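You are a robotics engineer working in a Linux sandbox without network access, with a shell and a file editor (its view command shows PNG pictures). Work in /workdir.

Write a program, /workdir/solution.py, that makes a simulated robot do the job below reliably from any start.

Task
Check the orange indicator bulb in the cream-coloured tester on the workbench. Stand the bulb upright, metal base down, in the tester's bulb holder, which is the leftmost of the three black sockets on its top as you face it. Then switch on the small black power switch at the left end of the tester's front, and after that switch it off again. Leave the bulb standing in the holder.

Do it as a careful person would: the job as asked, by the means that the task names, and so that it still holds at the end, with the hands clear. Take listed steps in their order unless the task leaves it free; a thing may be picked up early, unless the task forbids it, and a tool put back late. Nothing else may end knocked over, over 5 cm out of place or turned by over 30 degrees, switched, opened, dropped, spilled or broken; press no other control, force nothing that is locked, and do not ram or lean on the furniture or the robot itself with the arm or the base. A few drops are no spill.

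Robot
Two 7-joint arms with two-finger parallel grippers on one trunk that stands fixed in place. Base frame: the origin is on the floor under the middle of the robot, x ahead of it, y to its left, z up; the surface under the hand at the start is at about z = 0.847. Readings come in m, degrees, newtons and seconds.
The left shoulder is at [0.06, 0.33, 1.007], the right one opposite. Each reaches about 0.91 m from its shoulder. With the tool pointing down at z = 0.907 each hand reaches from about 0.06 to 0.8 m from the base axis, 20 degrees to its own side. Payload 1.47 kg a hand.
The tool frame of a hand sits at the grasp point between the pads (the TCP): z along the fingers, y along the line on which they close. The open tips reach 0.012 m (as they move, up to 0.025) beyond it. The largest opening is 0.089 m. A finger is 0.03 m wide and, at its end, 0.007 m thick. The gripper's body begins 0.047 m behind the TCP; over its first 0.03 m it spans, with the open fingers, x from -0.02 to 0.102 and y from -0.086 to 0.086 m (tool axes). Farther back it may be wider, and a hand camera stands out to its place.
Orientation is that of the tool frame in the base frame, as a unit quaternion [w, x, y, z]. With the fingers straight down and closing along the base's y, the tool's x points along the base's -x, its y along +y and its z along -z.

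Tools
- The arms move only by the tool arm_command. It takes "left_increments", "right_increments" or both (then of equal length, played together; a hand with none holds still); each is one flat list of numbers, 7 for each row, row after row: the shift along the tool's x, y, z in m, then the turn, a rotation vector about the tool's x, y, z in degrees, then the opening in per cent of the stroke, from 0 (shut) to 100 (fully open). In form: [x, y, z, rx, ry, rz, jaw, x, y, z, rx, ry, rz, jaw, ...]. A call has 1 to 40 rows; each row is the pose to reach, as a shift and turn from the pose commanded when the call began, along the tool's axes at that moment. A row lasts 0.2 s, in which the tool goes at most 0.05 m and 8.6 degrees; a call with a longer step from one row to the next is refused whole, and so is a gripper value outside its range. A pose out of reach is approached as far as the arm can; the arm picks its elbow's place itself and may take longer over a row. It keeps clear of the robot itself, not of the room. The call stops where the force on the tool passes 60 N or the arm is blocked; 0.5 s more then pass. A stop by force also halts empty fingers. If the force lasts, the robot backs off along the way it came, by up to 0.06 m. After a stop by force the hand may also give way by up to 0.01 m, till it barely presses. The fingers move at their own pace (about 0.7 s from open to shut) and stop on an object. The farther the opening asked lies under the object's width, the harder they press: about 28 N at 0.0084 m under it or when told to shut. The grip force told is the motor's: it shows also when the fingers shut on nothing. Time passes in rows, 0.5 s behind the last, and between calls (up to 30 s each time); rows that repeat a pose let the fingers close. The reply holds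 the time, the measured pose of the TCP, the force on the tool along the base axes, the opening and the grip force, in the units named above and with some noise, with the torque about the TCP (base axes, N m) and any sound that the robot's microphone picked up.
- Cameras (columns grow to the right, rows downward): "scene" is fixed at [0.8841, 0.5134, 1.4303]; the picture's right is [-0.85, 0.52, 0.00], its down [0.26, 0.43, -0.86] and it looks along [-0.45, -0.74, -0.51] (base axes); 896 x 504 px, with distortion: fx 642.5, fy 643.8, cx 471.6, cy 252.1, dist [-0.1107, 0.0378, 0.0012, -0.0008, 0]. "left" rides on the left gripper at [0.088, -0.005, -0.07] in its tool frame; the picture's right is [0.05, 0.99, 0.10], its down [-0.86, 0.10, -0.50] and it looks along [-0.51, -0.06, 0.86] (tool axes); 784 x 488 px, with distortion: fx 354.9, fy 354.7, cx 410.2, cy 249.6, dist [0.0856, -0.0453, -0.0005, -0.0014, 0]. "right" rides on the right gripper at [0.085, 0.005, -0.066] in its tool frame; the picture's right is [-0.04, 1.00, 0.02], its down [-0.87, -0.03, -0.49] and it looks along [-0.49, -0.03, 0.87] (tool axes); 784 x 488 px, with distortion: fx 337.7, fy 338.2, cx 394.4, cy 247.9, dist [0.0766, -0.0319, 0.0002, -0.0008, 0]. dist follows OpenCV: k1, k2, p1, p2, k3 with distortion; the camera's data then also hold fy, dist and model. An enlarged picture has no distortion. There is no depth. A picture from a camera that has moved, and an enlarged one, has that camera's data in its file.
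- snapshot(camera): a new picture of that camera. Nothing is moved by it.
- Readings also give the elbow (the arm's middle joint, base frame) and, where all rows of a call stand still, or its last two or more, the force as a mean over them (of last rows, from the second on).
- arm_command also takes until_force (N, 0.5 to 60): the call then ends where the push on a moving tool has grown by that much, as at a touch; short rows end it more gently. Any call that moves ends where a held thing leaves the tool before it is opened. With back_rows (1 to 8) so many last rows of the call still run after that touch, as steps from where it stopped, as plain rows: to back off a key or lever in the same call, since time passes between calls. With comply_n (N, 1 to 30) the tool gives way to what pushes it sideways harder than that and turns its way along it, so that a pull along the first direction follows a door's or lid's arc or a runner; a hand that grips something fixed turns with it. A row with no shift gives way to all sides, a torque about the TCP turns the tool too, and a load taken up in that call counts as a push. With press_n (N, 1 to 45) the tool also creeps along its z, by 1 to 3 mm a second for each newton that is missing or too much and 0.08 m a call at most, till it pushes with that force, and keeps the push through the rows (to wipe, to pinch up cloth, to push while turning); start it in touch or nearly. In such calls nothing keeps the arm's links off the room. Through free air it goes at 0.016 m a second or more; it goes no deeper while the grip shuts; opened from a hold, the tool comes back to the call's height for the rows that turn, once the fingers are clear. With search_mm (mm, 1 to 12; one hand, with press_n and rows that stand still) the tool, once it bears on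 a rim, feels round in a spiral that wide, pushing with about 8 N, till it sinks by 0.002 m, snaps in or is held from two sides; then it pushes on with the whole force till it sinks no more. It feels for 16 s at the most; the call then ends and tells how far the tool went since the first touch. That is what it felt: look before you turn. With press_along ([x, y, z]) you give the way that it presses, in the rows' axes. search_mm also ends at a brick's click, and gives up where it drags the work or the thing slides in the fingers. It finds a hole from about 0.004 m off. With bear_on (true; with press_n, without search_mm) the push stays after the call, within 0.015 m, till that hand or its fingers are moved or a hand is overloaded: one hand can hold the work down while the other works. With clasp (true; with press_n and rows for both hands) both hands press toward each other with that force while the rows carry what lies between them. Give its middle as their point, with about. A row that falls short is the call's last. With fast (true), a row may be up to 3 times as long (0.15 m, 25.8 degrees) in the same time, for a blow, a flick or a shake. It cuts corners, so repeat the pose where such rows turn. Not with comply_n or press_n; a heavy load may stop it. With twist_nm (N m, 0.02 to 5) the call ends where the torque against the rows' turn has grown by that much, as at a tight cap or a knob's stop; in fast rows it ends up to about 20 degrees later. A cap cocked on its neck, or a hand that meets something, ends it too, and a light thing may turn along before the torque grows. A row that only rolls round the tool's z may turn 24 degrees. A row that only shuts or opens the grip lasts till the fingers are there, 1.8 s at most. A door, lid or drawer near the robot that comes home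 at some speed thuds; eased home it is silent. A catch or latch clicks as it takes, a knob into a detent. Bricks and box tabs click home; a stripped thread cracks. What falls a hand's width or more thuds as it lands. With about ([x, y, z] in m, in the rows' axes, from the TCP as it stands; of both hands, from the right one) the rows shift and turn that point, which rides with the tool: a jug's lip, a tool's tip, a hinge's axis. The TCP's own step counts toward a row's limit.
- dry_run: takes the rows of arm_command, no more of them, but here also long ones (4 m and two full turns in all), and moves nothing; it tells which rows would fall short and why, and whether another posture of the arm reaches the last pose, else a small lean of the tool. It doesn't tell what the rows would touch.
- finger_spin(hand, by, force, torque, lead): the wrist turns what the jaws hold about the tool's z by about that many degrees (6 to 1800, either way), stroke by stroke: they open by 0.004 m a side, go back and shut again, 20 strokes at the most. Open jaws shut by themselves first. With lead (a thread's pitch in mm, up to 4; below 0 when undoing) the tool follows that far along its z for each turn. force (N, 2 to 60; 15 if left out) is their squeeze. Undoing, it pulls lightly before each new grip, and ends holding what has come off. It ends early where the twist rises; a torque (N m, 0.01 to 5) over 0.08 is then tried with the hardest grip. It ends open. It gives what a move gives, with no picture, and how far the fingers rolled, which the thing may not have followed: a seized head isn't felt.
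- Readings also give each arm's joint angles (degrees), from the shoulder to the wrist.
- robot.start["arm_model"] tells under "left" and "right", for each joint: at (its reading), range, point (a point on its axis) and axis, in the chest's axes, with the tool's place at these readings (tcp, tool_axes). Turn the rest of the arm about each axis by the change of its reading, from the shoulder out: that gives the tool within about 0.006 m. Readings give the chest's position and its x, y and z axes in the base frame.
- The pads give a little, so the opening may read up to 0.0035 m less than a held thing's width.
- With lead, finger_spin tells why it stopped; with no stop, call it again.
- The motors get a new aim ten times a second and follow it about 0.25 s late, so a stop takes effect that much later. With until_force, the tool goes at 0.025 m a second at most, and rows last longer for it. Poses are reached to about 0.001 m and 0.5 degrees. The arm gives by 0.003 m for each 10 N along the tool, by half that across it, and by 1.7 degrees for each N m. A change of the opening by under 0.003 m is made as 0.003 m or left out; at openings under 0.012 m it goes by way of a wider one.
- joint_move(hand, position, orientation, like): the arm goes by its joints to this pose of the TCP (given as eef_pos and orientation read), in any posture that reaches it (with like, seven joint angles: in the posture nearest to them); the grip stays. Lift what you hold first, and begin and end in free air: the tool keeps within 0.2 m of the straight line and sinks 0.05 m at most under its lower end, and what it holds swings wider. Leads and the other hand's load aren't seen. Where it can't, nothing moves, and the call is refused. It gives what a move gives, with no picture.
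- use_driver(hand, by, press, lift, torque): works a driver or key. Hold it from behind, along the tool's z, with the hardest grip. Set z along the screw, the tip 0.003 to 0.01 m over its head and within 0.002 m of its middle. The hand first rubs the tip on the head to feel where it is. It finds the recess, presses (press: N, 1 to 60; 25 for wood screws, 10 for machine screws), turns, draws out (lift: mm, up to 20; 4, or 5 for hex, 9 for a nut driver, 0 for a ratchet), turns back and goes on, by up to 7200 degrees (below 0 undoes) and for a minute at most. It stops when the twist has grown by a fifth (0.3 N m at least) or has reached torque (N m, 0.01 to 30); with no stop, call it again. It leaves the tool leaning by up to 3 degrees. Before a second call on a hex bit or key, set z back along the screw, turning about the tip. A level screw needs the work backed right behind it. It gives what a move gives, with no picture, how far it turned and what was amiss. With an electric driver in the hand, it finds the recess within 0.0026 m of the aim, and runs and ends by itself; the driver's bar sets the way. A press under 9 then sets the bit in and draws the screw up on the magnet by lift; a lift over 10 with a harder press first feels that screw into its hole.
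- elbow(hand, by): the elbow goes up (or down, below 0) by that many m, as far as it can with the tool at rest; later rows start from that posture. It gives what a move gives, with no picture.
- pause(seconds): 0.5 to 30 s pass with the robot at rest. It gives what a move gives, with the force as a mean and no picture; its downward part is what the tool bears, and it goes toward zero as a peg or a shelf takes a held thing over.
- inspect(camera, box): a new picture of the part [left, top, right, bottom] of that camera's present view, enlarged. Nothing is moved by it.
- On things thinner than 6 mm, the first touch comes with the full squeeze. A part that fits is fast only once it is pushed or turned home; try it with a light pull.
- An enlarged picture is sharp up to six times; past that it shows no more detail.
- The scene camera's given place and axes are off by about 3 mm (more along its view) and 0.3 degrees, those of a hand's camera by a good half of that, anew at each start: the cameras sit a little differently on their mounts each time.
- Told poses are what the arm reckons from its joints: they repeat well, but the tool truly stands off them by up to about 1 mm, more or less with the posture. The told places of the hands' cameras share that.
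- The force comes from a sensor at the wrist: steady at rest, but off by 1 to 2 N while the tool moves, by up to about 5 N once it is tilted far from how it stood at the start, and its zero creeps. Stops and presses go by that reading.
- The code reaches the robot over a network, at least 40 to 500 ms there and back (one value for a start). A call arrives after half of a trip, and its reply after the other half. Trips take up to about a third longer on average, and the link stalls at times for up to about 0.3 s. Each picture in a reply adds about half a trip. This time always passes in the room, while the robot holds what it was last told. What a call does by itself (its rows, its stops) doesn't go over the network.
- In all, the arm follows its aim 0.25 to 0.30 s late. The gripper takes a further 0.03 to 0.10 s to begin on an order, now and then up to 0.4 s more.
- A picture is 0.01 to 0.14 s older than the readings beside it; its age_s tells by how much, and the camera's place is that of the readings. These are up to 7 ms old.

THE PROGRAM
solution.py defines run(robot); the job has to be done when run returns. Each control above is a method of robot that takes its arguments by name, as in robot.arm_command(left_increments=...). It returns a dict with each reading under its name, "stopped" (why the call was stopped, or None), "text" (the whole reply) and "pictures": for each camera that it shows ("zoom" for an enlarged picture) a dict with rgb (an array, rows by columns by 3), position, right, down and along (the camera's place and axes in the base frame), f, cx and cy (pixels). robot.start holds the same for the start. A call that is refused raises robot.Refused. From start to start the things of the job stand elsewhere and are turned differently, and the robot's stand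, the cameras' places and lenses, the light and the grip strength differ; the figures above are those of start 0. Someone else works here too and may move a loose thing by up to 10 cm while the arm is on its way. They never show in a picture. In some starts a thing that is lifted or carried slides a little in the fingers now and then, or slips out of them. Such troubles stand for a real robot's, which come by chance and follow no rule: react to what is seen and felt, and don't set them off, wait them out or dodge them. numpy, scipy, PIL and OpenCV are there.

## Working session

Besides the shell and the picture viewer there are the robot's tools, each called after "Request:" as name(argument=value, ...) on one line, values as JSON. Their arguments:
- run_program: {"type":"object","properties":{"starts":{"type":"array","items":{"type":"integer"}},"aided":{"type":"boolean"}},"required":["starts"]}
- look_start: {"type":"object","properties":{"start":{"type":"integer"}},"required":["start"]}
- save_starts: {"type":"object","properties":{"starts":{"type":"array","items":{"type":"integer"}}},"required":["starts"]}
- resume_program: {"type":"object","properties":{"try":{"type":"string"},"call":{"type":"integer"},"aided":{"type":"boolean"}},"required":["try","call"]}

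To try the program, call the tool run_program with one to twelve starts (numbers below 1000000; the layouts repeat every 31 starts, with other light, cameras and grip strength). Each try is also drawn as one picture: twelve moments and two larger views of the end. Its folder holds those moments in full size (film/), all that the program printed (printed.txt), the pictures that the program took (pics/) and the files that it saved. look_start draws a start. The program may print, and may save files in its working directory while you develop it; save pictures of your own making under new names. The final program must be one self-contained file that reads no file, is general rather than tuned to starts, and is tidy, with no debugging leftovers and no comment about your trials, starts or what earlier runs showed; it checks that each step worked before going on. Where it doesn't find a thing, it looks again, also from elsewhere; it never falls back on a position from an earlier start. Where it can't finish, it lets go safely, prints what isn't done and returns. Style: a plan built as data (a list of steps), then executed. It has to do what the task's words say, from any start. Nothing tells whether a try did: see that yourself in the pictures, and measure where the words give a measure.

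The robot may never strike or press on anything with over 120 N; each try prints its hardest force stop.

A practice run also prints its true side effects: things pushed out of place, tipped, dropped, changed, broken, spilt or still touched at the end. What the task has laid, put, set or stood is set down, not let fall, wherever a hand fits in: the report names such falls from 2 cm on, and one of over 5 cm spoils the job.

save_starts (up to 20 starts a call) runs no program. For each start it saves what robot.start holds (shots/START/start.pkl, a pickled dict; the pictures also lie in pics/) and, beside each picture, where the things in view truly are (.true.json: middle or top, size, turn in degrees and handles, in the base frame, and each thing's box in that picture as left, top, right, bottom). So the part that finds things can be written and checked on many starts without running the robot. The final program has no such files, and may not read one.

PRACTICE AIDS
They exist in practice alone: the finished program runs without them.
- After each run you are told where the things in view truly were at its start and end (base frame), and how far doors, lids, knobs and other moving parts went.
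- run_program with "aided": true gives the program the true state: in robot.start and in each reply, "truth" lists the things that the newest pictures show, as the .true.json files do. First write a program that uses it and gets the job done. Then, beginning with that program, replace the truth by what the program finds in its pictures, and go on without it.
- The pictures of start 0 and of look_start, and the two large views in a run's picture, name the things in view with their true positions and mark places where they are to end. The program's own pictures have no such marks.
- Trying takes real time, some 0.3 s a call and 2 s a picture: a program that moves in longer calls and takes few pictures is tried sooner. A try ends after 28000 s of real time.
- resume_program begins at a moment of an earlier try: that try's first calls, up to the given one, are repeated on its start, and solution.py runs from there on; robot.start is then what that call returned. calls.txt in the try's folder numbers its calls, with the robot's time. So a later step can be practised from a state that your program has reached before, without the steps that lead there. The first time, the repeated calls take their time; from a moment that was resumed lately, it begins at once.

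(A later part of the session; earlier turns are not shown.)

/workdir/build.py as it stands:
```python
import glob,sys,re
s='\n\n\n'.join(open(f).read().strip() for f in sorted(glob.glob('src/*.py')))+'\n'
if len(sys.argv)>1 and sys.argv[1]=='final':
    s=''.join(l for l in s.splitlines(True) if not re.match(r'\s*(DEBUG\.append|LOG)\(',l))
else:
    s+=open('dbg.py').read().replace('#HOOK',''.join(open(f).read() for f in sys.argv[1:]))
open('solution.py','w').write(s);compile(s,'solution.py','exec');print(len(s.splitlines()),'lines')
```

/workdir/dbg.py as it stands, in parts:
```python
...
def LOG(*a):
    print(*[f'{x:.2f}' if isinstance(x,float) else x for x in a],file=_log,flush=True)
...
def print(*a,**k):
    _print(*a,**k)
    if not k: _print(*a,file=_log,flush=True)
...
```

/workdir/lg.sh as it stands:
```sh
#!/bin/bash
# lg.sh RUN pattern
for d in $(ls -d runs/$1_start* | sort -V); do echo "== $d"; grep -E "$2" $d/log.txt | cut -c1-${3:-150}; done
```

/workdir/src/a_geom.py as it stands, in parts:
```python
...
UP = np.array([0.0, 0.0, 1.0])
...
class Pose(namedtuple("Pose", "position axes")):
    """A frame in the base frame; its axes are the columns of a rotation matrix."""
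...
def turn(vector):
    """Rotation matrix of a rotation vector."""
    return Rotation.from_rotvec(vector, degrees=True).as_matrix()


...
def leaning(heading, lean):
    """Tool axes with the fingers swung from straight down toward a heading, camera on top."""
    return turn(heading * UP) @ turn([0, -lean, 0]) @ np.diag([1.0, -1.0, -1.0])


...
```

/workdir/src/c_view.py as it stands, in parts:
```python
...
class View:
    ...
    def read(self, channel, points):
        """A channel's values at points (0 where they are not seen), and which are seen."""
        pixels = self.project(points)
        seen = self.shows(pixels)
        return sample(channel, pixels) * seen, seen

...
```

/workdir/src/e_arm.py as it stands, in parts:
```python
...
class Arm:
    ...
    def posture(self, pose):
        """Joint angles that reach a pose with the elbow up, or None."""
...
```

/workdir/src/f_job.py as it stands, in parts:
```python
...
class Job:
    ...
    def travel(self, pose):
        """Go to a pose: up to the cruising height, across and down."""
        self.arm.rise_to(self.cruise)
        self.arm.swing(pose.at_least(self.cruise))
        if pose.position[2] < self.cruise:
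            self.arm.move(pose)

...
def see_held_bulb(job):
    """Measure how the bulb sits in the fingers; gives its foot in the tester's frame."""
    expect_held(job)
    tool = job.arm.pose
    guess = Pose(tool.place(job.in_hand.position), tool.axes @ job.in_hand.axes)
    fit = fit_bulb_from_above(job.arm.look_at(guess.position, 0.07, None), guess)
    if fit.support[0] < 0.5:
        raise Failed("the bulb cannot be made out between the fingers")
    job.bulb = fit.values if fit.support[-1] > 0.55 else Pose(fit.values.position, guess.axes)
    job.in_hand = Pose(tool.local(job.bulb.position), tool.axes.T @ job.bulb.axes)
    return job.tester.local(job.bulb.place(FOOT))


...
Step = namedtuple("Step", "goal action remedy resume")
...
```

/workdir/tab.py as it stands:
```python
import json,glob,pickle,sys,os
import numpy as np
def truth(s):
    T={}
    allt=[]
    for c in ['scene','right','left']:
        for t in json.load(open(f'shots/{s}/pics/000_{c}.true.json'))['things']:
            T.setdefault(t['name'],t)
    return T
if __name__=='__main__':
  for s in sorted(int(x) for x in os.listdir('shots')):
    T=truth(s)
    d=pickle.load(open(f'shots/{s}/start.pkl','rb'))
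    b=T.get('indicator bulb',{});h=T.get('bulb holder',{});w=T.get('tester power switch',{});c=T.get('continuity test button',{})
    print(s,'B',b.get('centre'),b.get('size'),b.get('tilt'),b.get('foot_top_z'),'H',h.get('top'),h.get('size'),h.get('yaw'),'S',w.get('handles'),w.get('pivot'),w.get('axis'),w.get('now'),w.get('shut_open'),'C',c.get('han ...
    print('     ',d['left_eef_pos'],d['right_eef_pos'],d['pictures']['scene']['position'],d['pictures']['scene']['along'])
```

Request:
run_program(starts=[18,204,235,70,101,95], aided=true)

```text
start 18: the program ran to its end; ended at 205 s after 116 calls; force stops 0; side effects: none; picture: runs/027_start18/film.png
truly, at the start (base frame, m): indicator bulb middle [0.631, 0.027, 0.881], turned -41.0 degrees; bulb holder top [0.706, -0.04, 0.945], turned -94.0 degrees; tester power switch middle [0.623, -0.02, 0.903], turned to 0.0 degrees (shut 0.0, open 50.0); relay middle [0.544, -0.118, 0.871], turned -150.0 degrees; fuse middle [0.513, -0.048, 0.86], turned 144.0 degrees; relay middle [0.583, -0.252, 0.871], turned -75.0 degrees; continuity test button middle [0.616, -0.225, 0.892], slid to -0.0 (shut 0.0, open 0.006); new spark plug middle [0.515, 0.276, 0.866], turned -39.0 degrees; scorched fuse middle [0.605, -0.138, 0.86], turned 59.0 degrees; tail light bulb middle [0.581, 0.012, 0.881], turned -40.0 degrees; tail light bulb middle [0.576, 0.066, 0.881], turned -102.0 degrees; injector tester bleed valve middle [0.562, -0.387, 0.889], turned to 90.0 degrees (shut 0.0, open 90.0); chamber pressure dial middle [0.633, 0.124, 0.905], turned to 0.0 degrees (shut 0.0, open 180.0); diesel injector middle [0.537, -0.398, 0.869], turned -4.0 degrees; spark test button middle [0.645, 0.249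, 0.907], slid to -0.0 (shut 0.0, open 0.006); main bench second drawer middle [0.396, -0.131, 0.724], slid to 0.0 (shut 0.0, open 0.34)
truly, at the end (base frame, m): indicator bulb middle [0.705, -0.041, 0.969], turned -74.0 degrees; bulb holder top [0.706, -0.04, 0.945], turned -94.0 degrees; tester power switch middle [0.623, -0.02, 0.903], turned to 0.0 degrees (shut 0.0, open 50.0); tail light bulb middle [0.576, 0.066, 0.881], turned -102.0 degrees; chamber pressure dial middle [0.633, 0.124, 0.905], turned to 0.0 degrees (shut 0.0, open 180.0); tail light bulb middle [0.581, 0.012, 0.881], turned -40.0 degrees; fuse middle [0.513, -0.048, 0.86], turned 144.0 degrees; spark test button middle [0.645, 0.249, 0.907], slid to -0.0 (shut 0.0, open 0.006); relay middle [0.544, -0.118, 0.871], turned -150.0 degrees; scorched fuse middle [0.605, -0.138, 0.86], turned 59.0 degrees; continuity test button middle [0.616, -0.225, 0.892], slid to -0.0 (shut 0.0, open 0.006); new spark plug middle [0.578, 0.359, 0.866], turned -9.0 degrees; relay middle [0.583, -0.252, 0.871], turned -75.0 degrees
truly, parts that move: tester power switch turns from 0 (shut) to 50 (open) degrees: 0 at the start, 0 to 50 on the way, 0 at the end; continuity test button slides from 0 (shut) to 6 (open) mm: -0 at the start, -0 to -0 on the way, -0 at the end; injector tester bleed valve turns from 0 (shut) to 90 (open) degrees: 90 at the start, 90 to 90 on the way, 90 at the end; chamber pressure dial turns from 0 (shut) to 180 (open) degrees: 0 at the start, 0 to 0 on the way, 0 at the end; spark test button slides from 0 (shut) to 6 (open) mm: -0 at the start, -0 to -0 on the way, -0 at the end; main bench second drawer slides from 0 (shut) to 340 (open) mm: 0 at the start, 0 to 0 on the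 way, 0 at the end; injector tester lever turns from 0 (shut) to 35 (open) degrees: -0 at the start, -0 to -0 on the way, -0 at the end
Could not pick up the bulb: the bulb is no longer where it was
Done: the bulb stands in the holder; the tester was switched on and off.

start 204: the program ran to its end; ended at 144 s after 104 calls; force stops 0; side effects: none; picture: runs/027_start204/film.png
truly, at the start (base frame, m): indicator bulb middle [0.631, 0.027, 0.881], turned -41.0 degrees; bulb holder top [0.706, -0.04, 0.945], turned -94.0 degrees; tester power switch middle [0.623, -0.02, 0.903], turned to 0.0 degrees (shut 0.0, open 50.0); relay middle [0.544, -0.118, 0.871], turned -150.0 degrees; fuse middle [0.513, -0.048, 0.86], turned 144.0 degrees; new spark plug middle [0.515, 0.276, 0.866], turned -39.0 degrees; tail light bulb middle [0.581, 0.012, 0.881], turned -40.0 degrees; continuity test button middle [0.616, -0.225, 0.892], slid to -0.0 (shut 0.0, open 0.006); relay middle [0.583, -0.252, 0.871], turned -75.0 degrees; scorched fuse middle [0.605, -0.138, 0.86], turned 59.0 degrees; tail light bulb middle [0.576, 0.066, 0.881], turned -102.0 degrees; chamber pressure dial middle [0.633, 0.124, 0.905], turned to 0.0 degrees (shut 0.0, open 180.0); spark test button middle [0.645, 0.249, 0.907], slid to -0.0 (shut 0.0, open 0.006); injector tester bleed valve middle [0.562, -0.387, 0.889], turned to 90.0 degrees (shut 0.0, open 90.0); new spark plug middle [0.578, 0.359, 0.866], turned -9.0 degrees; diesel injector middle [0.537, -0.398, 0.869], turned -4.0 degrees
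truly, at the end (base frame, m): indicator bulb middle [0.706, -0.041, 0.969], turned -87.0 degrees; bulb holder top [0.706, -0.04, 0.945], turned -94.0 degrees; tester power switch middle [0.623, -0.02, 0.903], turned to 0.0 degrees (shut 0.0, open 50.0); tail light bulb middle [0.576, 0.066, 0.881], turned -102.0 degrees; chamber pressure dial middle [0.633, 0.124, 0.905], turned to 0.0 degrees (shut 0.0, open 180.0); tail light bulb middle [0.581, 0.012, 0.881], turned -40.0 degrees; fuse middle [0.513, -0.048, 0.86], turned 144.0 degrees; spark test button middle [0.645, 0.249, 0.907], slid to -0.0 (shut 0.0, open 0.006); relay middle [0.544, -0.118, 0.871], turned -150.0 degrees; scorched fuse middle [0.605, -0.138, 0.86], turned 59.0 degrees; new spark plug middle [0.515, 0.276, 0.866], turned -39.0 degrees; continuity test button middle [0.616, -0.225, 0.892], slid to -0.0 (shut 0.0, open 0.006); new spark plug middle [0.578, 0.359, 0.866], turned -9.0 degrees; relay middle [0.583, -0.252, 0.871], turned -75.0 degrees
truly, parts that move: tester power switch turns from 0 (shut) to 50 (open) degrees: 0 at the start, 0 to 50 on the way, 0 at the end; continuity test button slides from 0 (shut) to 6 (open) mm: -0 at the start, -0 to -0 on the way, -0 at the end; chamber pressure dial turns from 0 (shut) to 180 (open) degrees: 0 at the start, 0 to 0 on the way, 0 at the end; spark test button slides from 0 (shut) to 6 (open) mm: -0 at the start, -0 to -0 on the way, -0 at the end; injector tester bleed valve turns from 0 (shut) to 90 (open) degrees: 90 at the start, 90 to 90 on the way, 90 at the end; main bench second drawer slides from 0 (shut) to 340 (open) mm: 0 at the start, 0 to 0 on the way, 0 at the end; plug cleaner lid turns from 0 (shut) to 100 (open)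 degrees: -0 at the start, -0 to -0 on the way, -0 at the end; injector tester lever turns from 0 (shut) to 35 (open) degrees: -0 at the start, -0 to -0 on the way, -0 at the end
Could not pick up the bulb: the bulb is no longer where it was
Done: the bulb stands in the holder; the tester was switched on and off.

start 235: the program ran to its end; ended at 136 s after 85 calls; force stops 0; side effects: none; picture: runs/027_start235/film.png
truly, at the start (base frame, m): indicator bulb middle [0.631, 0.027, 0.881], turned -41.0 degrees; bulb holder top [0.706, -0.04, 0.945], turned -94.0 degrees; tester power switch middle [0.623, -0.02, 0.903], turned to 0.0 degrees (shut 0.0, open 50.0); new spark plug middle [0.515, 0.276, 0.866], turned -39.0 degrees; tail light bulb middle [0.576, 0.066, 0.881], turned -102.0 degrees; chamber pressure dial middle [0.633, 0.124, 0.905], turned to 0.0 degrees (shut 0.0, open 180.0); tail light bulb middle [0.581, 0.012, 0.881], turned -40.0 degrees; spark test button middle [0.645, 0.249, 0.907], slid to -0.0 (shut 0.0, open 0.006); relay middle [0.544, -0.118, 0.871], turned -150.0 degrees; fuse middle [0.513, -0.048, 0.86], turned 144.0 degrees; new spark plug middle [0.578, 0.359, 0.866], turned -9.0 degrees; continuity test button middle [0.616, -0.225, 0.892], slid to -0.0 (shut 0.0, open 0.006); relay middle [0.583, -0.252, 0.871], turned -75.0 degrees; scorched fuse middle [0.605, -0.138, 0.86], turned 59.0 degrees; injector tester bleed valve middle [0.562, -0.387, 0.889], turned to 90.0 degrees (shut 0.0, open 90.0)
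truly, at the end (base frame, m): indicator bulb middle [0.706, -0.042, 0.969], turned -44.0 degrees; bulb holder top [0.706, -0.04, 0.945], turned -94.0 degrees; tester power switch middle [0.623, -0.02, 0.903], turned to -0.0 degrees (shut 0.0, open 50.0); tail light bulb middle [0.576, 0.066, 0.881], turned -102.0 degrees; chamber pressure dial middle [0.633, 0.124, 0.905], turned to 0.0 degrees (shut 0.0, open 180.0); tail light bulb middle [0.581, 0.012, 0.881], turned -40.0 degrees; fuse middle [0.513, -0.048, 0.86], turned 144.0 degrees; relay middle [0.544, -0.118, 0.871], turned -150.0 degrees; scorched fuse middle [0.605, -0.138, 0.86], turned 59.0 degrees; continuity test button middle [0.616, -0.225, 0.892], slid to -0.0 (shut 0.0, open 0.006); relay middle [0.583, -0.252, 0.871], turned -75.0 degrees
truly, parts that move: tester power switch turns from 0 (shut) to 50 (open) degrees: 0 at the start, 0 to 50 on the way, -0 at the end; chamber pressure dial turns from 0 (shut) to 180 (open) degrees: 0 at the start, 0 to 0 on the way, 0 at the end; spark test button slides from 0 (shut) to 6 (open) mm: -0 at the start, -0 to -0 on the way, -0 at the end; continuity test button slides from 0 (shut) to 6 (open) mm: -0 at the start, -0 to -0 on the way, -0 at the end; injector tester bleed valve turns from 0 (shut) to 90 (open) degrees: 90 at the start, 90 to 90 on the way, 90 at the end; main bench second drawer slides from 0 (shut) to 340 (open) mm: 0 at the start, 0 to 0 on the way, 0 at the end; plug cleaner lid turns from 0 (shut) to 100 (open) degrees: -0 at the start, -0 to -0 on the way, -0 at the end; injector tester lever turns from 0 (shut) to 35 (open) degrees: -0 at the start, -0 to -0 on the way, -0 at the end
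Done: the bulb stands in the holder; the tester was switched on and off.

start 70: the program ran to its end; ended at 142 s after 86 calls; force stops 0; side effects: none; picture: runs/027_start70/film.png
truly, at the start (base frame, m): indicator bulb middle [0.615, -0.021, 0.865], turned 23.0 degrees; bulb holder top [0.762, 0.05, 0.929], turned -83.0 degrees; tester power switch middle [0.677, 0.055, 0.887], turned to 0.0 degrees (shut 0.0, open 50.0); relay middle [0.577, -0.077, 0.854], turned -124.0 degrees; relay middle [0.618, -0.217, 0.854], turned -100.0 degrees; scorched fuse middle [0.636, -0.056, 0.844], turned 58.0 degrees; tail light bulb middle [0.623, 0.126, 0.865], turned -23.0 degrees; new spark plug middle [0.569, 0.369, 0.85], turned 9.0 degrees; chamber pressure dial middle [0.66, 0.199, 0.889], turned to 0.0 degrees (shut 0.0, open 180.0); tail light bulb middle [0.623, 0.079, 0.865], turned -40.0 degrees; spark test button middle [0.649, 0.323, 0.891], slid to -0.0 (shut 0.0, open 0.006); continuity test button middle [0.706, -0.148, 0.876], slid to -0.0 (shut 0.0, open 0.006); fuse middle [0.643, 0.036, 0.844], turned 103.0 degrees; new spark plug middle [0.563, 0.419, 0.85], turned 2.0 degrees; main bench second drawer middle [0.473, -0.096, 0.708], slid to 0.0 (shut 0.0, open 0.34); injector tester bleed valve middle [0.684, -0.317, 0.873], turned to 90.0 degrees (shut 0.0, open 90.0)
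truly, at the end (base frame, m): indicator bulb middle [0.762, 0.049, 0.953], turned 49.0 degrees; bulb holder top [0.762, 0.05, 0.929], turned -83.0 degrees; tester power switch middle [0.677, 0.055, 0.887], turned to 0.0 degrees (shut 0.0, open 50.0); chamber pressure dial middle [0.66, 0.199, 0.889], turned to 0.0 degrees (shut 0.0, open 180.0); tail light bulb middle [0.623, 0.126, 0.865], turned -23.0 degrees; tail light bulb middle [0.623, 0.079, 0.865], turned -40.0 degrees; fuse middle [0.643, 0.036, 0.844], turned 103.0 degrees; spark test button middle [0.649, 0.323, 0.891], slid to -0.0 (shut 0.0, open 0.006); relay middle [0.577, -0.077, 0.854], turned -124.0 degrees; scorched fuse middle [0.636, -0.056, 0.844], turned 58.0 degrees; new spark plug middle [0.569, 0.369, 0.85], turned 9.0 degrees; continuity test button middle [0.706, -0.148, 0.876], slid to -0.0 (shut 0.0, open 0.006); new spark plug middle [0.563, 0.419, 0.85], turned 2.0 degrees
truly, parts that move: tester power switch turns from 0 (shut) to 50 (open) degrees: 0 at the start, 0 to 50 on the way, 0 at the end; chamber pressure dial turns from 0 (shut) to 180 (open) degrees: 0 at the start, 0 to 0 on the way, 0 at the end; spark test button slides from 0 (shut) to 6 (open) mm: -0 at the start, -0 to -0 on the way, -0 at the end; continuity test button slides from 0 (shut) to 6 (open) mm: -0 at the start, -0 to -0 on the way, -0 at the end; main bench second drawer slides from 0 (shut) to 340 (open) mm: 0 at the start, 0 to 0 on the way, 0 at the end; injector tester bleed valve turns from 0 (shut) to 90 (open) degrees: 90 at the start, 90 to 90 on the way, 90 at the end
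Done: the bulb stands in the holder; the tester was switched on and off.

start 101: the program ran to its end; ended at 171 s after 117 calls; force stops 0; side effects: none; picture: runs/027_start101/film.png
truly, at the start (base frame, m): indicator bulb middle [0.615, -0.021, 0.865], turned 23.0 degrees; bulb holder top [0.762, 0.05, 0.929], turned -83.0 degrees; tester power switch middle [0.677, 0.055, 0.887], turned to 0.0 degrees (shut 0.0, open 50.0); relay middle [0.577, -0.077, 0.854], turned -124.0 degrees; tail light bulb middle [0.623, 0.126, 0.865], turned -23.0 degrees; tail light bulb middle [0.623, 0.079, 0.865], turned -40.0 degrees; chamber pressure dial middle [0.66, 0.199, 0.889], turned to 0.0 degrees (shut 0.0, open 180.0); relay middle [0.618, -0.217, 0.854], turned -100.0 degrees
truly, at the end (base frame, m): indicator bulb middle [0.763, 0.05, 0.953], turned 30.0 degrees; bulb holder top [0.762, 0.05, 0.929], turned -83.0 degrees; tester power switch middle [0.677, 0.055, 0.887], turned to 0.0 degrees (shut 0.0, open 50.0); chamber pressure dial middle [0.66, 0.199, 0.889], turned to 0.0 degrees (shut 0.0, open 180.0); tail light bulb middle [0.623, 0.126, 0.865], turned -23.0 degrees; tail light bulb middle [0.623, 0.079, 0.865], turned -40.0 degrees; fuse middle [0.643, 0.036, 0.844], turned 103.0 degrees; spark test button middle [0.649, 0.323, 0.891], slid to -0.0 (shut 0.0, open 0.006); relay middle [0.577, -0.077, 0.854], turned -124.0 degrees; scorched fuse middle [0.636, -0.056, 0.844], turned 58.0 degrees; continuity test button middle [0.706, -0.148, 0.876], slid to -0.0 (shut 0.0, open 0.006); relay middle [0.618, -0.217, 0.854], turned -100.0 degrees
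truly, parts that move: tester power switch turns from 0 (shut) to 50 (open) degrees: 0 at the start, 0 to 50 on the way, 0 at the end; chamber pressure dial turns from 0 (shut) to 180 (open) degrees: 0 at the start, 0 to 0 on the way, 0 at the end; continuity test button slides from 0 (shut) to 6 (open) mm: -0 at the start, -0 to -0 on the way, -0 at the end; spark test button slides from 0 (shut) to 6 (open) mm: -0 at the start, -0 to -0 on the way, -0 at the end; main bench second drawer slides from 0 (shut) to 340 (open) mm: 0 at the start, 0 to 0 on the way, 0 at the end; injector tester bleed valve turns from 0 (shut) to 90 (open) degrees: 90 at the start, 90 to 90 on the way, 90 at the end; injector tester lever turns from 0 (shut) to 35 (open) degrees: -0 at the start, -0 to -0 on the way, -0 at the end
Could not pick up the bulb: the bulb is no longer where it was
Done: the bulb stands in the holder; the tester was switched on and off.

start 95: the program ran to its end; ended at 146 s after 97 calls; force stops 0; side effects: none; picture: runs/027_start95/film.png
truly, at the start (base frame, m): indicator bulb middle [0.684, 0.027, 0.872], turned -101.0 degrees; bulb holder top [0.789, 0.125, 0.936], turned -88.0 degrees; tester power switch middle [0.705, 0.137, 0.894], turned to 0.0 degrees (shut 0.0, open 50.0); relay middle [0.622, -0.12, 0.863], turned -110.0 degrees; relay middle [0.619, -0.02, 0.863], turned -117.0 degrees; scorched fuse middle [0.602, 0.047, 0.851], turned 132.0 degrees; injector tester bleed valve middle [0.679, -0.233, 0.88], turned to 90.0 degrees (shut 0.0, open 90.0)
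truly, at the end (base frame, m): indicator bulb middle [0.79, 0.123, 0.96], turned -111.0 degrees; bulb holder top [0.789, 0.125, 0.936], turned -88.0 degrees; tester power switch middle [0.705, 0.137, 0.894], turned to 0.0 degrees (shut 0.0, open 50.0); tail light bulb middle [0.639, 0.166, 0.872], turned -79.0 degrees; tail light bulb middle [0.638, 0.211, 0.872], turned -36.0 degrees; chamber pressure dial middle [0.701, 0.282, 0.896], turned to 0.0 degrees (shut 0.0, open 180.0); scorched fuse middle [0.602, 0.047, 0.851], turned 132.0 degrees; fuse middle [0.711, 0.089, 0.851], turned 64.0 degrees; relay middle [0.619, -0.02, 0.863], turned -117.0 degrees; continuity test button middle [0.716, -0.068, 0.883], slid to -0.0 (shut 0.0, open 0.006); relay middle [0.622, -0.12, 0.863], turned -110.0 degrees
truly, parts that move: tester power switch turns from 0 (shut) to 50 (open) degrees: 0 at the start, 0 to 50 on the way, 0 at the end; injector tester bleed valve turns from 0 (shut) to 90 (open) degrees: 90 at the start, 90 to 90 on the way, 90 at the end; chamber pressure dial turns from 0 (shut) to 180 (open) degrees: 0 at the start, 0 to 0 on the way, 0 at the end; continuity test button slides from 0 (shut) to 6 (open) mm: -0 at the start, -0 to -0 on the way, -0 at the end; main bench second drawer slides from 0 (shut) to 340 (open) mm: 0 at the start, 0 to 0 on the way, 0 at the end; spark test button slides from 0 (shut) to 6 (open) mm: -0 at the start, -0 to -0 on the way, -0 at the end; injector tester lever turns from 0 (shut) to 35 (open) degrees: -0 at the start, -0 to -0 on the way, -0 at the end
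Done: the bulb stands in the holder; the tester was switched on and off.
```

```bash
cd /workdir; ./lg.sh 027 'grasp [0-9.]+ \[|from_above' 120 | sed -E 's/fit_bulb_from_above//; s/ +/ /g'; cat > t27.py <<'E'
from lib import *
# where was the bulb moved to, in every logged run
for d in sorted(glob.glob('runs/0[12]*/log.txt')):
    L=open(d).read().splitlines();P=[]
    if not any('no longer' in l for l in L) or '018_' in d: continue
    for i,l in enumerate(L):
        if l.startswith('choose_grasp') and 'fit_bulb' in L[i-1]:
            P.append((np.array(L[i-1].split('[')[1].split(']')[0].split(),float)[:2],L[i-1].split()[-1]))
    if len(P)>1: print(d[5:-8],P[0][0].round(),P[1][0].round(),round(np.linalg.norm(P[1][0]-P[0][0])),P[1][1])
E
python t27.py
```

```text
== runs/027_start18
grasp 31.84 [ 8. 0. 18.8] 0.03 swing 0.00 lean 35.00
grasp 20.69 [-8. 0. 18.8] 0.03 swing 30.00 lean 20.00
 foot [-0.2 0.9 39.5] tilt 0.53 [ 92. 100.] w 25.60 err [ 0. -0.5 0.2] 1
 foot [-0.7 0.2 19.6] tilt 0.43 [100. 100.] w 25.60 err [ 0.6 -0.8 -0.7] 1
 foot [-0.8 -0.2 -0.2] tilt 2.53 [100. 100.] w 25.60 err [ 1.5 -1.5 1.5] 1
== runs/027_start70
grasp 0.01 [ 0. 0. 14.] 0.03 swing -20.00 lean 45.00
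 foot [-0.6 0.8 40.7] tilt 0.15 [ 96. 0. 100.] w 24.10 err [ 0.1 -1.7 0.2] 0
 foot [ 0.1 -0.2 20.2] tilt 0.65 [ 96. 0. 100.] w 24.10 err [-0.3 -1.5 0.7] 0
 foot [ 0.5 -0.6 1.3] tilt 1.00 [ 93. 0. 100.] w 24.10 err [-0. -1. 0.8] 0
== runs/027_start95
grasp 0.00 [ 0. 0. 14.] 0.03 swing 20.00 lean 45.00
 foot [ 0.1 1.4 39.7] tilt 0.46 [100. 0. 100.] w 25.70 err [-0.1 1.1 0.6] 0
 foot [ 0.4 -0.5 20.1] tilt 0.57 [100. 0. 100.] w 25.70 err [0.2 0.2 1.9] 0
 foot [ 1.2 -0.9 1.6] tilt 1.18 [100. 0. 100.] w 25.70 err [ 0.7 -0.1 1.4] 0
== runs/027_start101
grasp 0.00 [ 0. 0. 14.] 0.03 swing -20.00 lean 45.00
grasp 0.00 [ 0. 0. 14.] 0.03 swing 0.00 lean 45.00
 foot [-1.2 1.5 37.8] tilt 0.91 [100. 0. 100.] w 25.60 err [ 0.1 -0.1 0.5] 1
 foot [ 0.5 0.1 20.6] tilt 0.42 [ 99. 0. 100.] w 25.60 err [-0.5 -0.1 1.3] 0
 foot [ 1. -0.1 0.4] tilt 0.81 [100. 0. 100.] w 25.60 err [-0.1 -0.2 1.1] 0
== runs/027_start204
grasp 39.72 [ 8. 0. 18.8] 0.03 swing 0.00 lean 35.00
grasp 5.16 [ 8. 0. 18.8] 0.03 swing 40.00 lean 45.00
 foot [ 0.5 -0.7 39.3] tilt 0.18 [100. 0. 100.] w 25.30 err [-0.7 -1.2 -1. ] 0
 foot [-0.4 0.1 20.2] tilt 0.11 [100. 0. 100.] w 25.30 err [-0.5 -0.4 -0.1] 0
 foot [-0.1 -0.5 1.5] tilt 0.20 [100. 0. 100.] w 25.30 err [-1.1 -1. -0.7] 0
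== runs/027_start235
grasp 32.60 [ 8. 0. 18.8] 0.03 swing 0.00 lean 35.00
 foot [-0.2 -0.9 37.8] tilt 1.07 [100. 0. 100.] w 25.20 err [-0.4 0.1 0.7] 1
 foot [ 0.1 -0.8 20.2] tilt 0.30 [100. 0. 100.] w 25.20 err [-0.4 -0.2 0.1] 1
 foot [ 1. -0.3 1. ] tilt 1.25 [100. 0. 100.] w 25.20 err [0.1 0.2 0.9] 1
023_start43 [-301. -157.] [-389. -154.] 89 0
023_start63 [-224. -220.] [-244. -139.] 84 0
023_start66 [-342. -302.] [-330. -359.] 58 0
023_start69 [-403. -293.] [-371. -344.] 60 0
024_start77 [-288.  -39.] [-379. -116.] 119 83
026_start18 [-78.  64.] [-104.   79.] 30 0
027_start101 [-154.  -51.] [-199.   29.] 92 0
027_start18 [-77.  64.] [-107.   80.] 33 0
027_start204 [-80.  63.] [-98. 114.] 54 0
```

```bash
cd /workdir && cat > h8.py <<'E'
def near(job):
    arm=job.arm
    for r in (0.44,0.38,0.32,0.26,0.2,0.15):
        for lean in (55,45,30,15):
            p=arm.shoulder+turn(-40*UP)@[r,0,0];out=[]
            for z in (job.cruise,job.bench+0.06):
                p[2]=z;P=Pose(p.copy(),leaning(-40,lean));j=arm.posture(P)
                if j is None: out.append('none');continue
                try: job.travel(P);out.append(f'ok{j[[1,3,5]].round()}')
                except Failed as e: out.append(f'FAIL{j[[1,3,5]].round()} {str(e)[:40]}')
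            LOG('NEAR',r,lean,*out)
PLAN=PLAN[:4]+[Step('x',near,let_go,near)]
E
python build.py h8.py
```

```text
1131 lines
```

Request:
run_program(starts=[93], aided=true)

```text
start 93: the program ran to its end; ended at 125 s after 79 calls; force stops 0; side effects: none; picture: runs/028_start93/film.png
truly, at the start (base frame, m): indicator bulb middle [0.608, -0.12, 0.871], turned 127.0 degrees; bulb holder top [0.775, -0.058, 0.935], turned -95.0 degrees; tester power switch middle [0.693, -0.035, 0.894], turned to 0.0 degrees (shut 0.0, open 50.0); relay middle [0.547, -0.17, 0.86], turned -37.0 degrees; tail light bulb middle [0.631, 0.052, 0.871], turned -54.0 degrees; relay middle [0.599, -0.292, 0.86], turned -51.0 degrees; tail light bulb middle [0.64, -0.014, 0.871], turned -141.0 degrees; fuse middle [0.597, -0.06, 0.85], turned 29.0 degrees; chamber pressure dial middle [0.707, 0.109, 0.895], turned to 0.0 degrees (shut 0.0, open 180.0); injector tester bleed valve middle [0.621, -0.4, 0.879], turned to 90.0 degrees (shut 0.0, open 90.0); diesel injector middle [0.595, -0.41, 0.859], turned -5.0 degrees; new spark plug middle [0.654, 0.295, 0.856], turned -3.0 degrees; continuity test button middle [0.679, -0.24, 0.882], slid to -0.0 (shut 0.0, open 0.006); spark test button middle [0.722, 0.233, 0.897], slid to -0.0 (shut 0.0, open 0.006); main bench second drawer middle [0.462, -0.139, 0.715], slid to 0.0 (shut 0.0, open 0.34)
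truly, at the end (base frame, m): indicator bulb middle [0.608, -0.12, 0.871], turned 127.0 degrees; bulb holder top [0.775, -0.058, 0.935], turned -95.0 degrees; tester power switch middle [0.693, -0.035, 0.894], turned to 0.0 degrees (shut 0.0, open 50.0)
truly, parts that move: tester power switch turns from 0 (shut) to 50 (open) degrees: 0 at the start, 0 to 0 on the way, 0 at the end; chamber pressure dial turns from 0 (shut) to 180 (open) degrees: 0 at the start, 0 to 0 on the way, 0 at the end; injector tester bleed valve turns from 0 (shut) to 90 (open) degrees: 90 at the start, 90 to 90 on the way, 90 at the end; continuity test button slides from 0 (shut) to 6 (open) mm: -0 at the start, -0 to -0 on the way, -0 at the end; spark test button slides from 0 (shut) to 6 (open) mm: -0 at the start, -0 to -0 on the way, -0 at the end; main bench second drawer slides from 0 (shut) to 340 (open) mm: 0 at the start, 0 to 0 on the way, 0 at the end
Done: the bulb stands in the holder; the tester was switched on and off.
```

```bash
cd /workdir && ./lg.sh 028 'NEAR|refused|\*'
```

```text
== runs/028_start93
NEAR 0.44 55 ok[-34. 163.  -3.] ok[ -3. 169. -42.]
NEAR 0.44 45 ok[-34. 155.  14.] ok[-11. 166. -20.]
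NEAR 0.44 30 ok[-29. 142.  36.] ok[-14. 156.   8.]
NEAR 0.44 15 ok[-19. 128.  57.] ok[-10. 143.  32.]
NEAR 0.38 55 ok[-53. 172.   6.] ok[-58. 173. -71.]
NEAR 0.38 45 ok[-51. 164.  22.] ok[-24. 173. -22.]
NEAR 0.38 30 ok[-42. 151.  41.] ok[-28. 167.  11.]
NEAR 0.38 15 ok[-31. 137.  59.] ok[-23. 155.  33.]
NEAR 0.32 55 ok[-97. 173.  62.] FAIL[-46. 173.   6.] the hand did not get where it was sent
NEAR 0.32 45 ok[-71. 171.  35.] ok[-38. 173.  -8.]
NEAR 0.32 30 ok[-58. 158.  50.] ok[-56. 173.  36.]
NEAR 0.32 15 ok[-45. 145.  64.] ok[-38. 165.  38.]
NEAR 0.26 55 none none
NEAR 0.26 45 ok[-97. 173.  63.] none
NEAR 0.26 30 ok[-75. 163.  62.] none
NEAR 0.26 15 ok[-59. 151.  72.] ok[-59. 173.  52.]
NEAR 0.20 55 ok[-108.  167.  161.] none
NEAR 0.20 45 none none
NEAR 0.20 30 ok[-92. 165.  77.] none
NEAR 0.20 15 ok[-73. 155.  83.] none
     refused [-22.5 -90.8 -13.4 161.8  19.5 110.6 -42.6]
     refused [ -85.1 -108.   -26.8  168.2   39.   138.3  -84.9]
NEAR 0.15 55 FAIL[-108.  168.  138.] the hand did not get where it was sent none
     refused [ -76.5 -108.   -15.9  163.5   39.4  134.7  -83.3]
NEAR 0.15 45 ok[-108.  164.  135.] none
NEAR 0.15 30 ok[-104.  164.   90.] none
NEAR 0.15 15 ok[-85. 157.  94.] none
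```

```bash
cd /workdir && python build.py final && wc solution.py && ls runs
```

```text
1031 lines
 1031  5177 43621 solution.py
002_start0
003_start0
004_start0
005_start0
006_start0
007_start1
007_start10
007_start11
007_start12
007_start2
007_start3
007_start4
007_start5
007_start6
007_start7
007_start8
007_start9
008_start1
008_start10
008_start11
008_start12
008_start2
008_start3
008_start4
008_start5
008_start6
008_start7
008_start8
008_start9
009_start0
009_start8
010_start0
011_start0
012_start0
012_start2
012_start6
012_start8
013_start1
013_start10
013_start11
013_start12
013_start13
013_start14
013_start15
013_start3
013_start4
013_start5
013_start7
013_start9
014_start0
014_start5
015_start0
015_start5
016_start31
016_start32
016_start33
016_start34
016_start35
016_start36
016_start37
016_start38
016_start39
016_start40
016_start41
016_start42
017_start36
017_start38
017_start39
018_start1
018_start12
018_start6
018_start7
019_start7
020_start7
021_start7
022_start1
023_start43
023_start44
023_start45
023_start46
023_start62
023_start63
023_start64
023_start65
023_start66
023_start67
023_start68
023_start69
024_start74
024_start75
024_start76
024_start77
024_start99
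025_start16
025_start17
025_start18
025_start19
025_start20
026_start111
026_start142
026_start173
026_start18
026_start49
026_start80
027_start101
027_start18
027_start204
027_start235
027_start70
027_start95
028_start93
```

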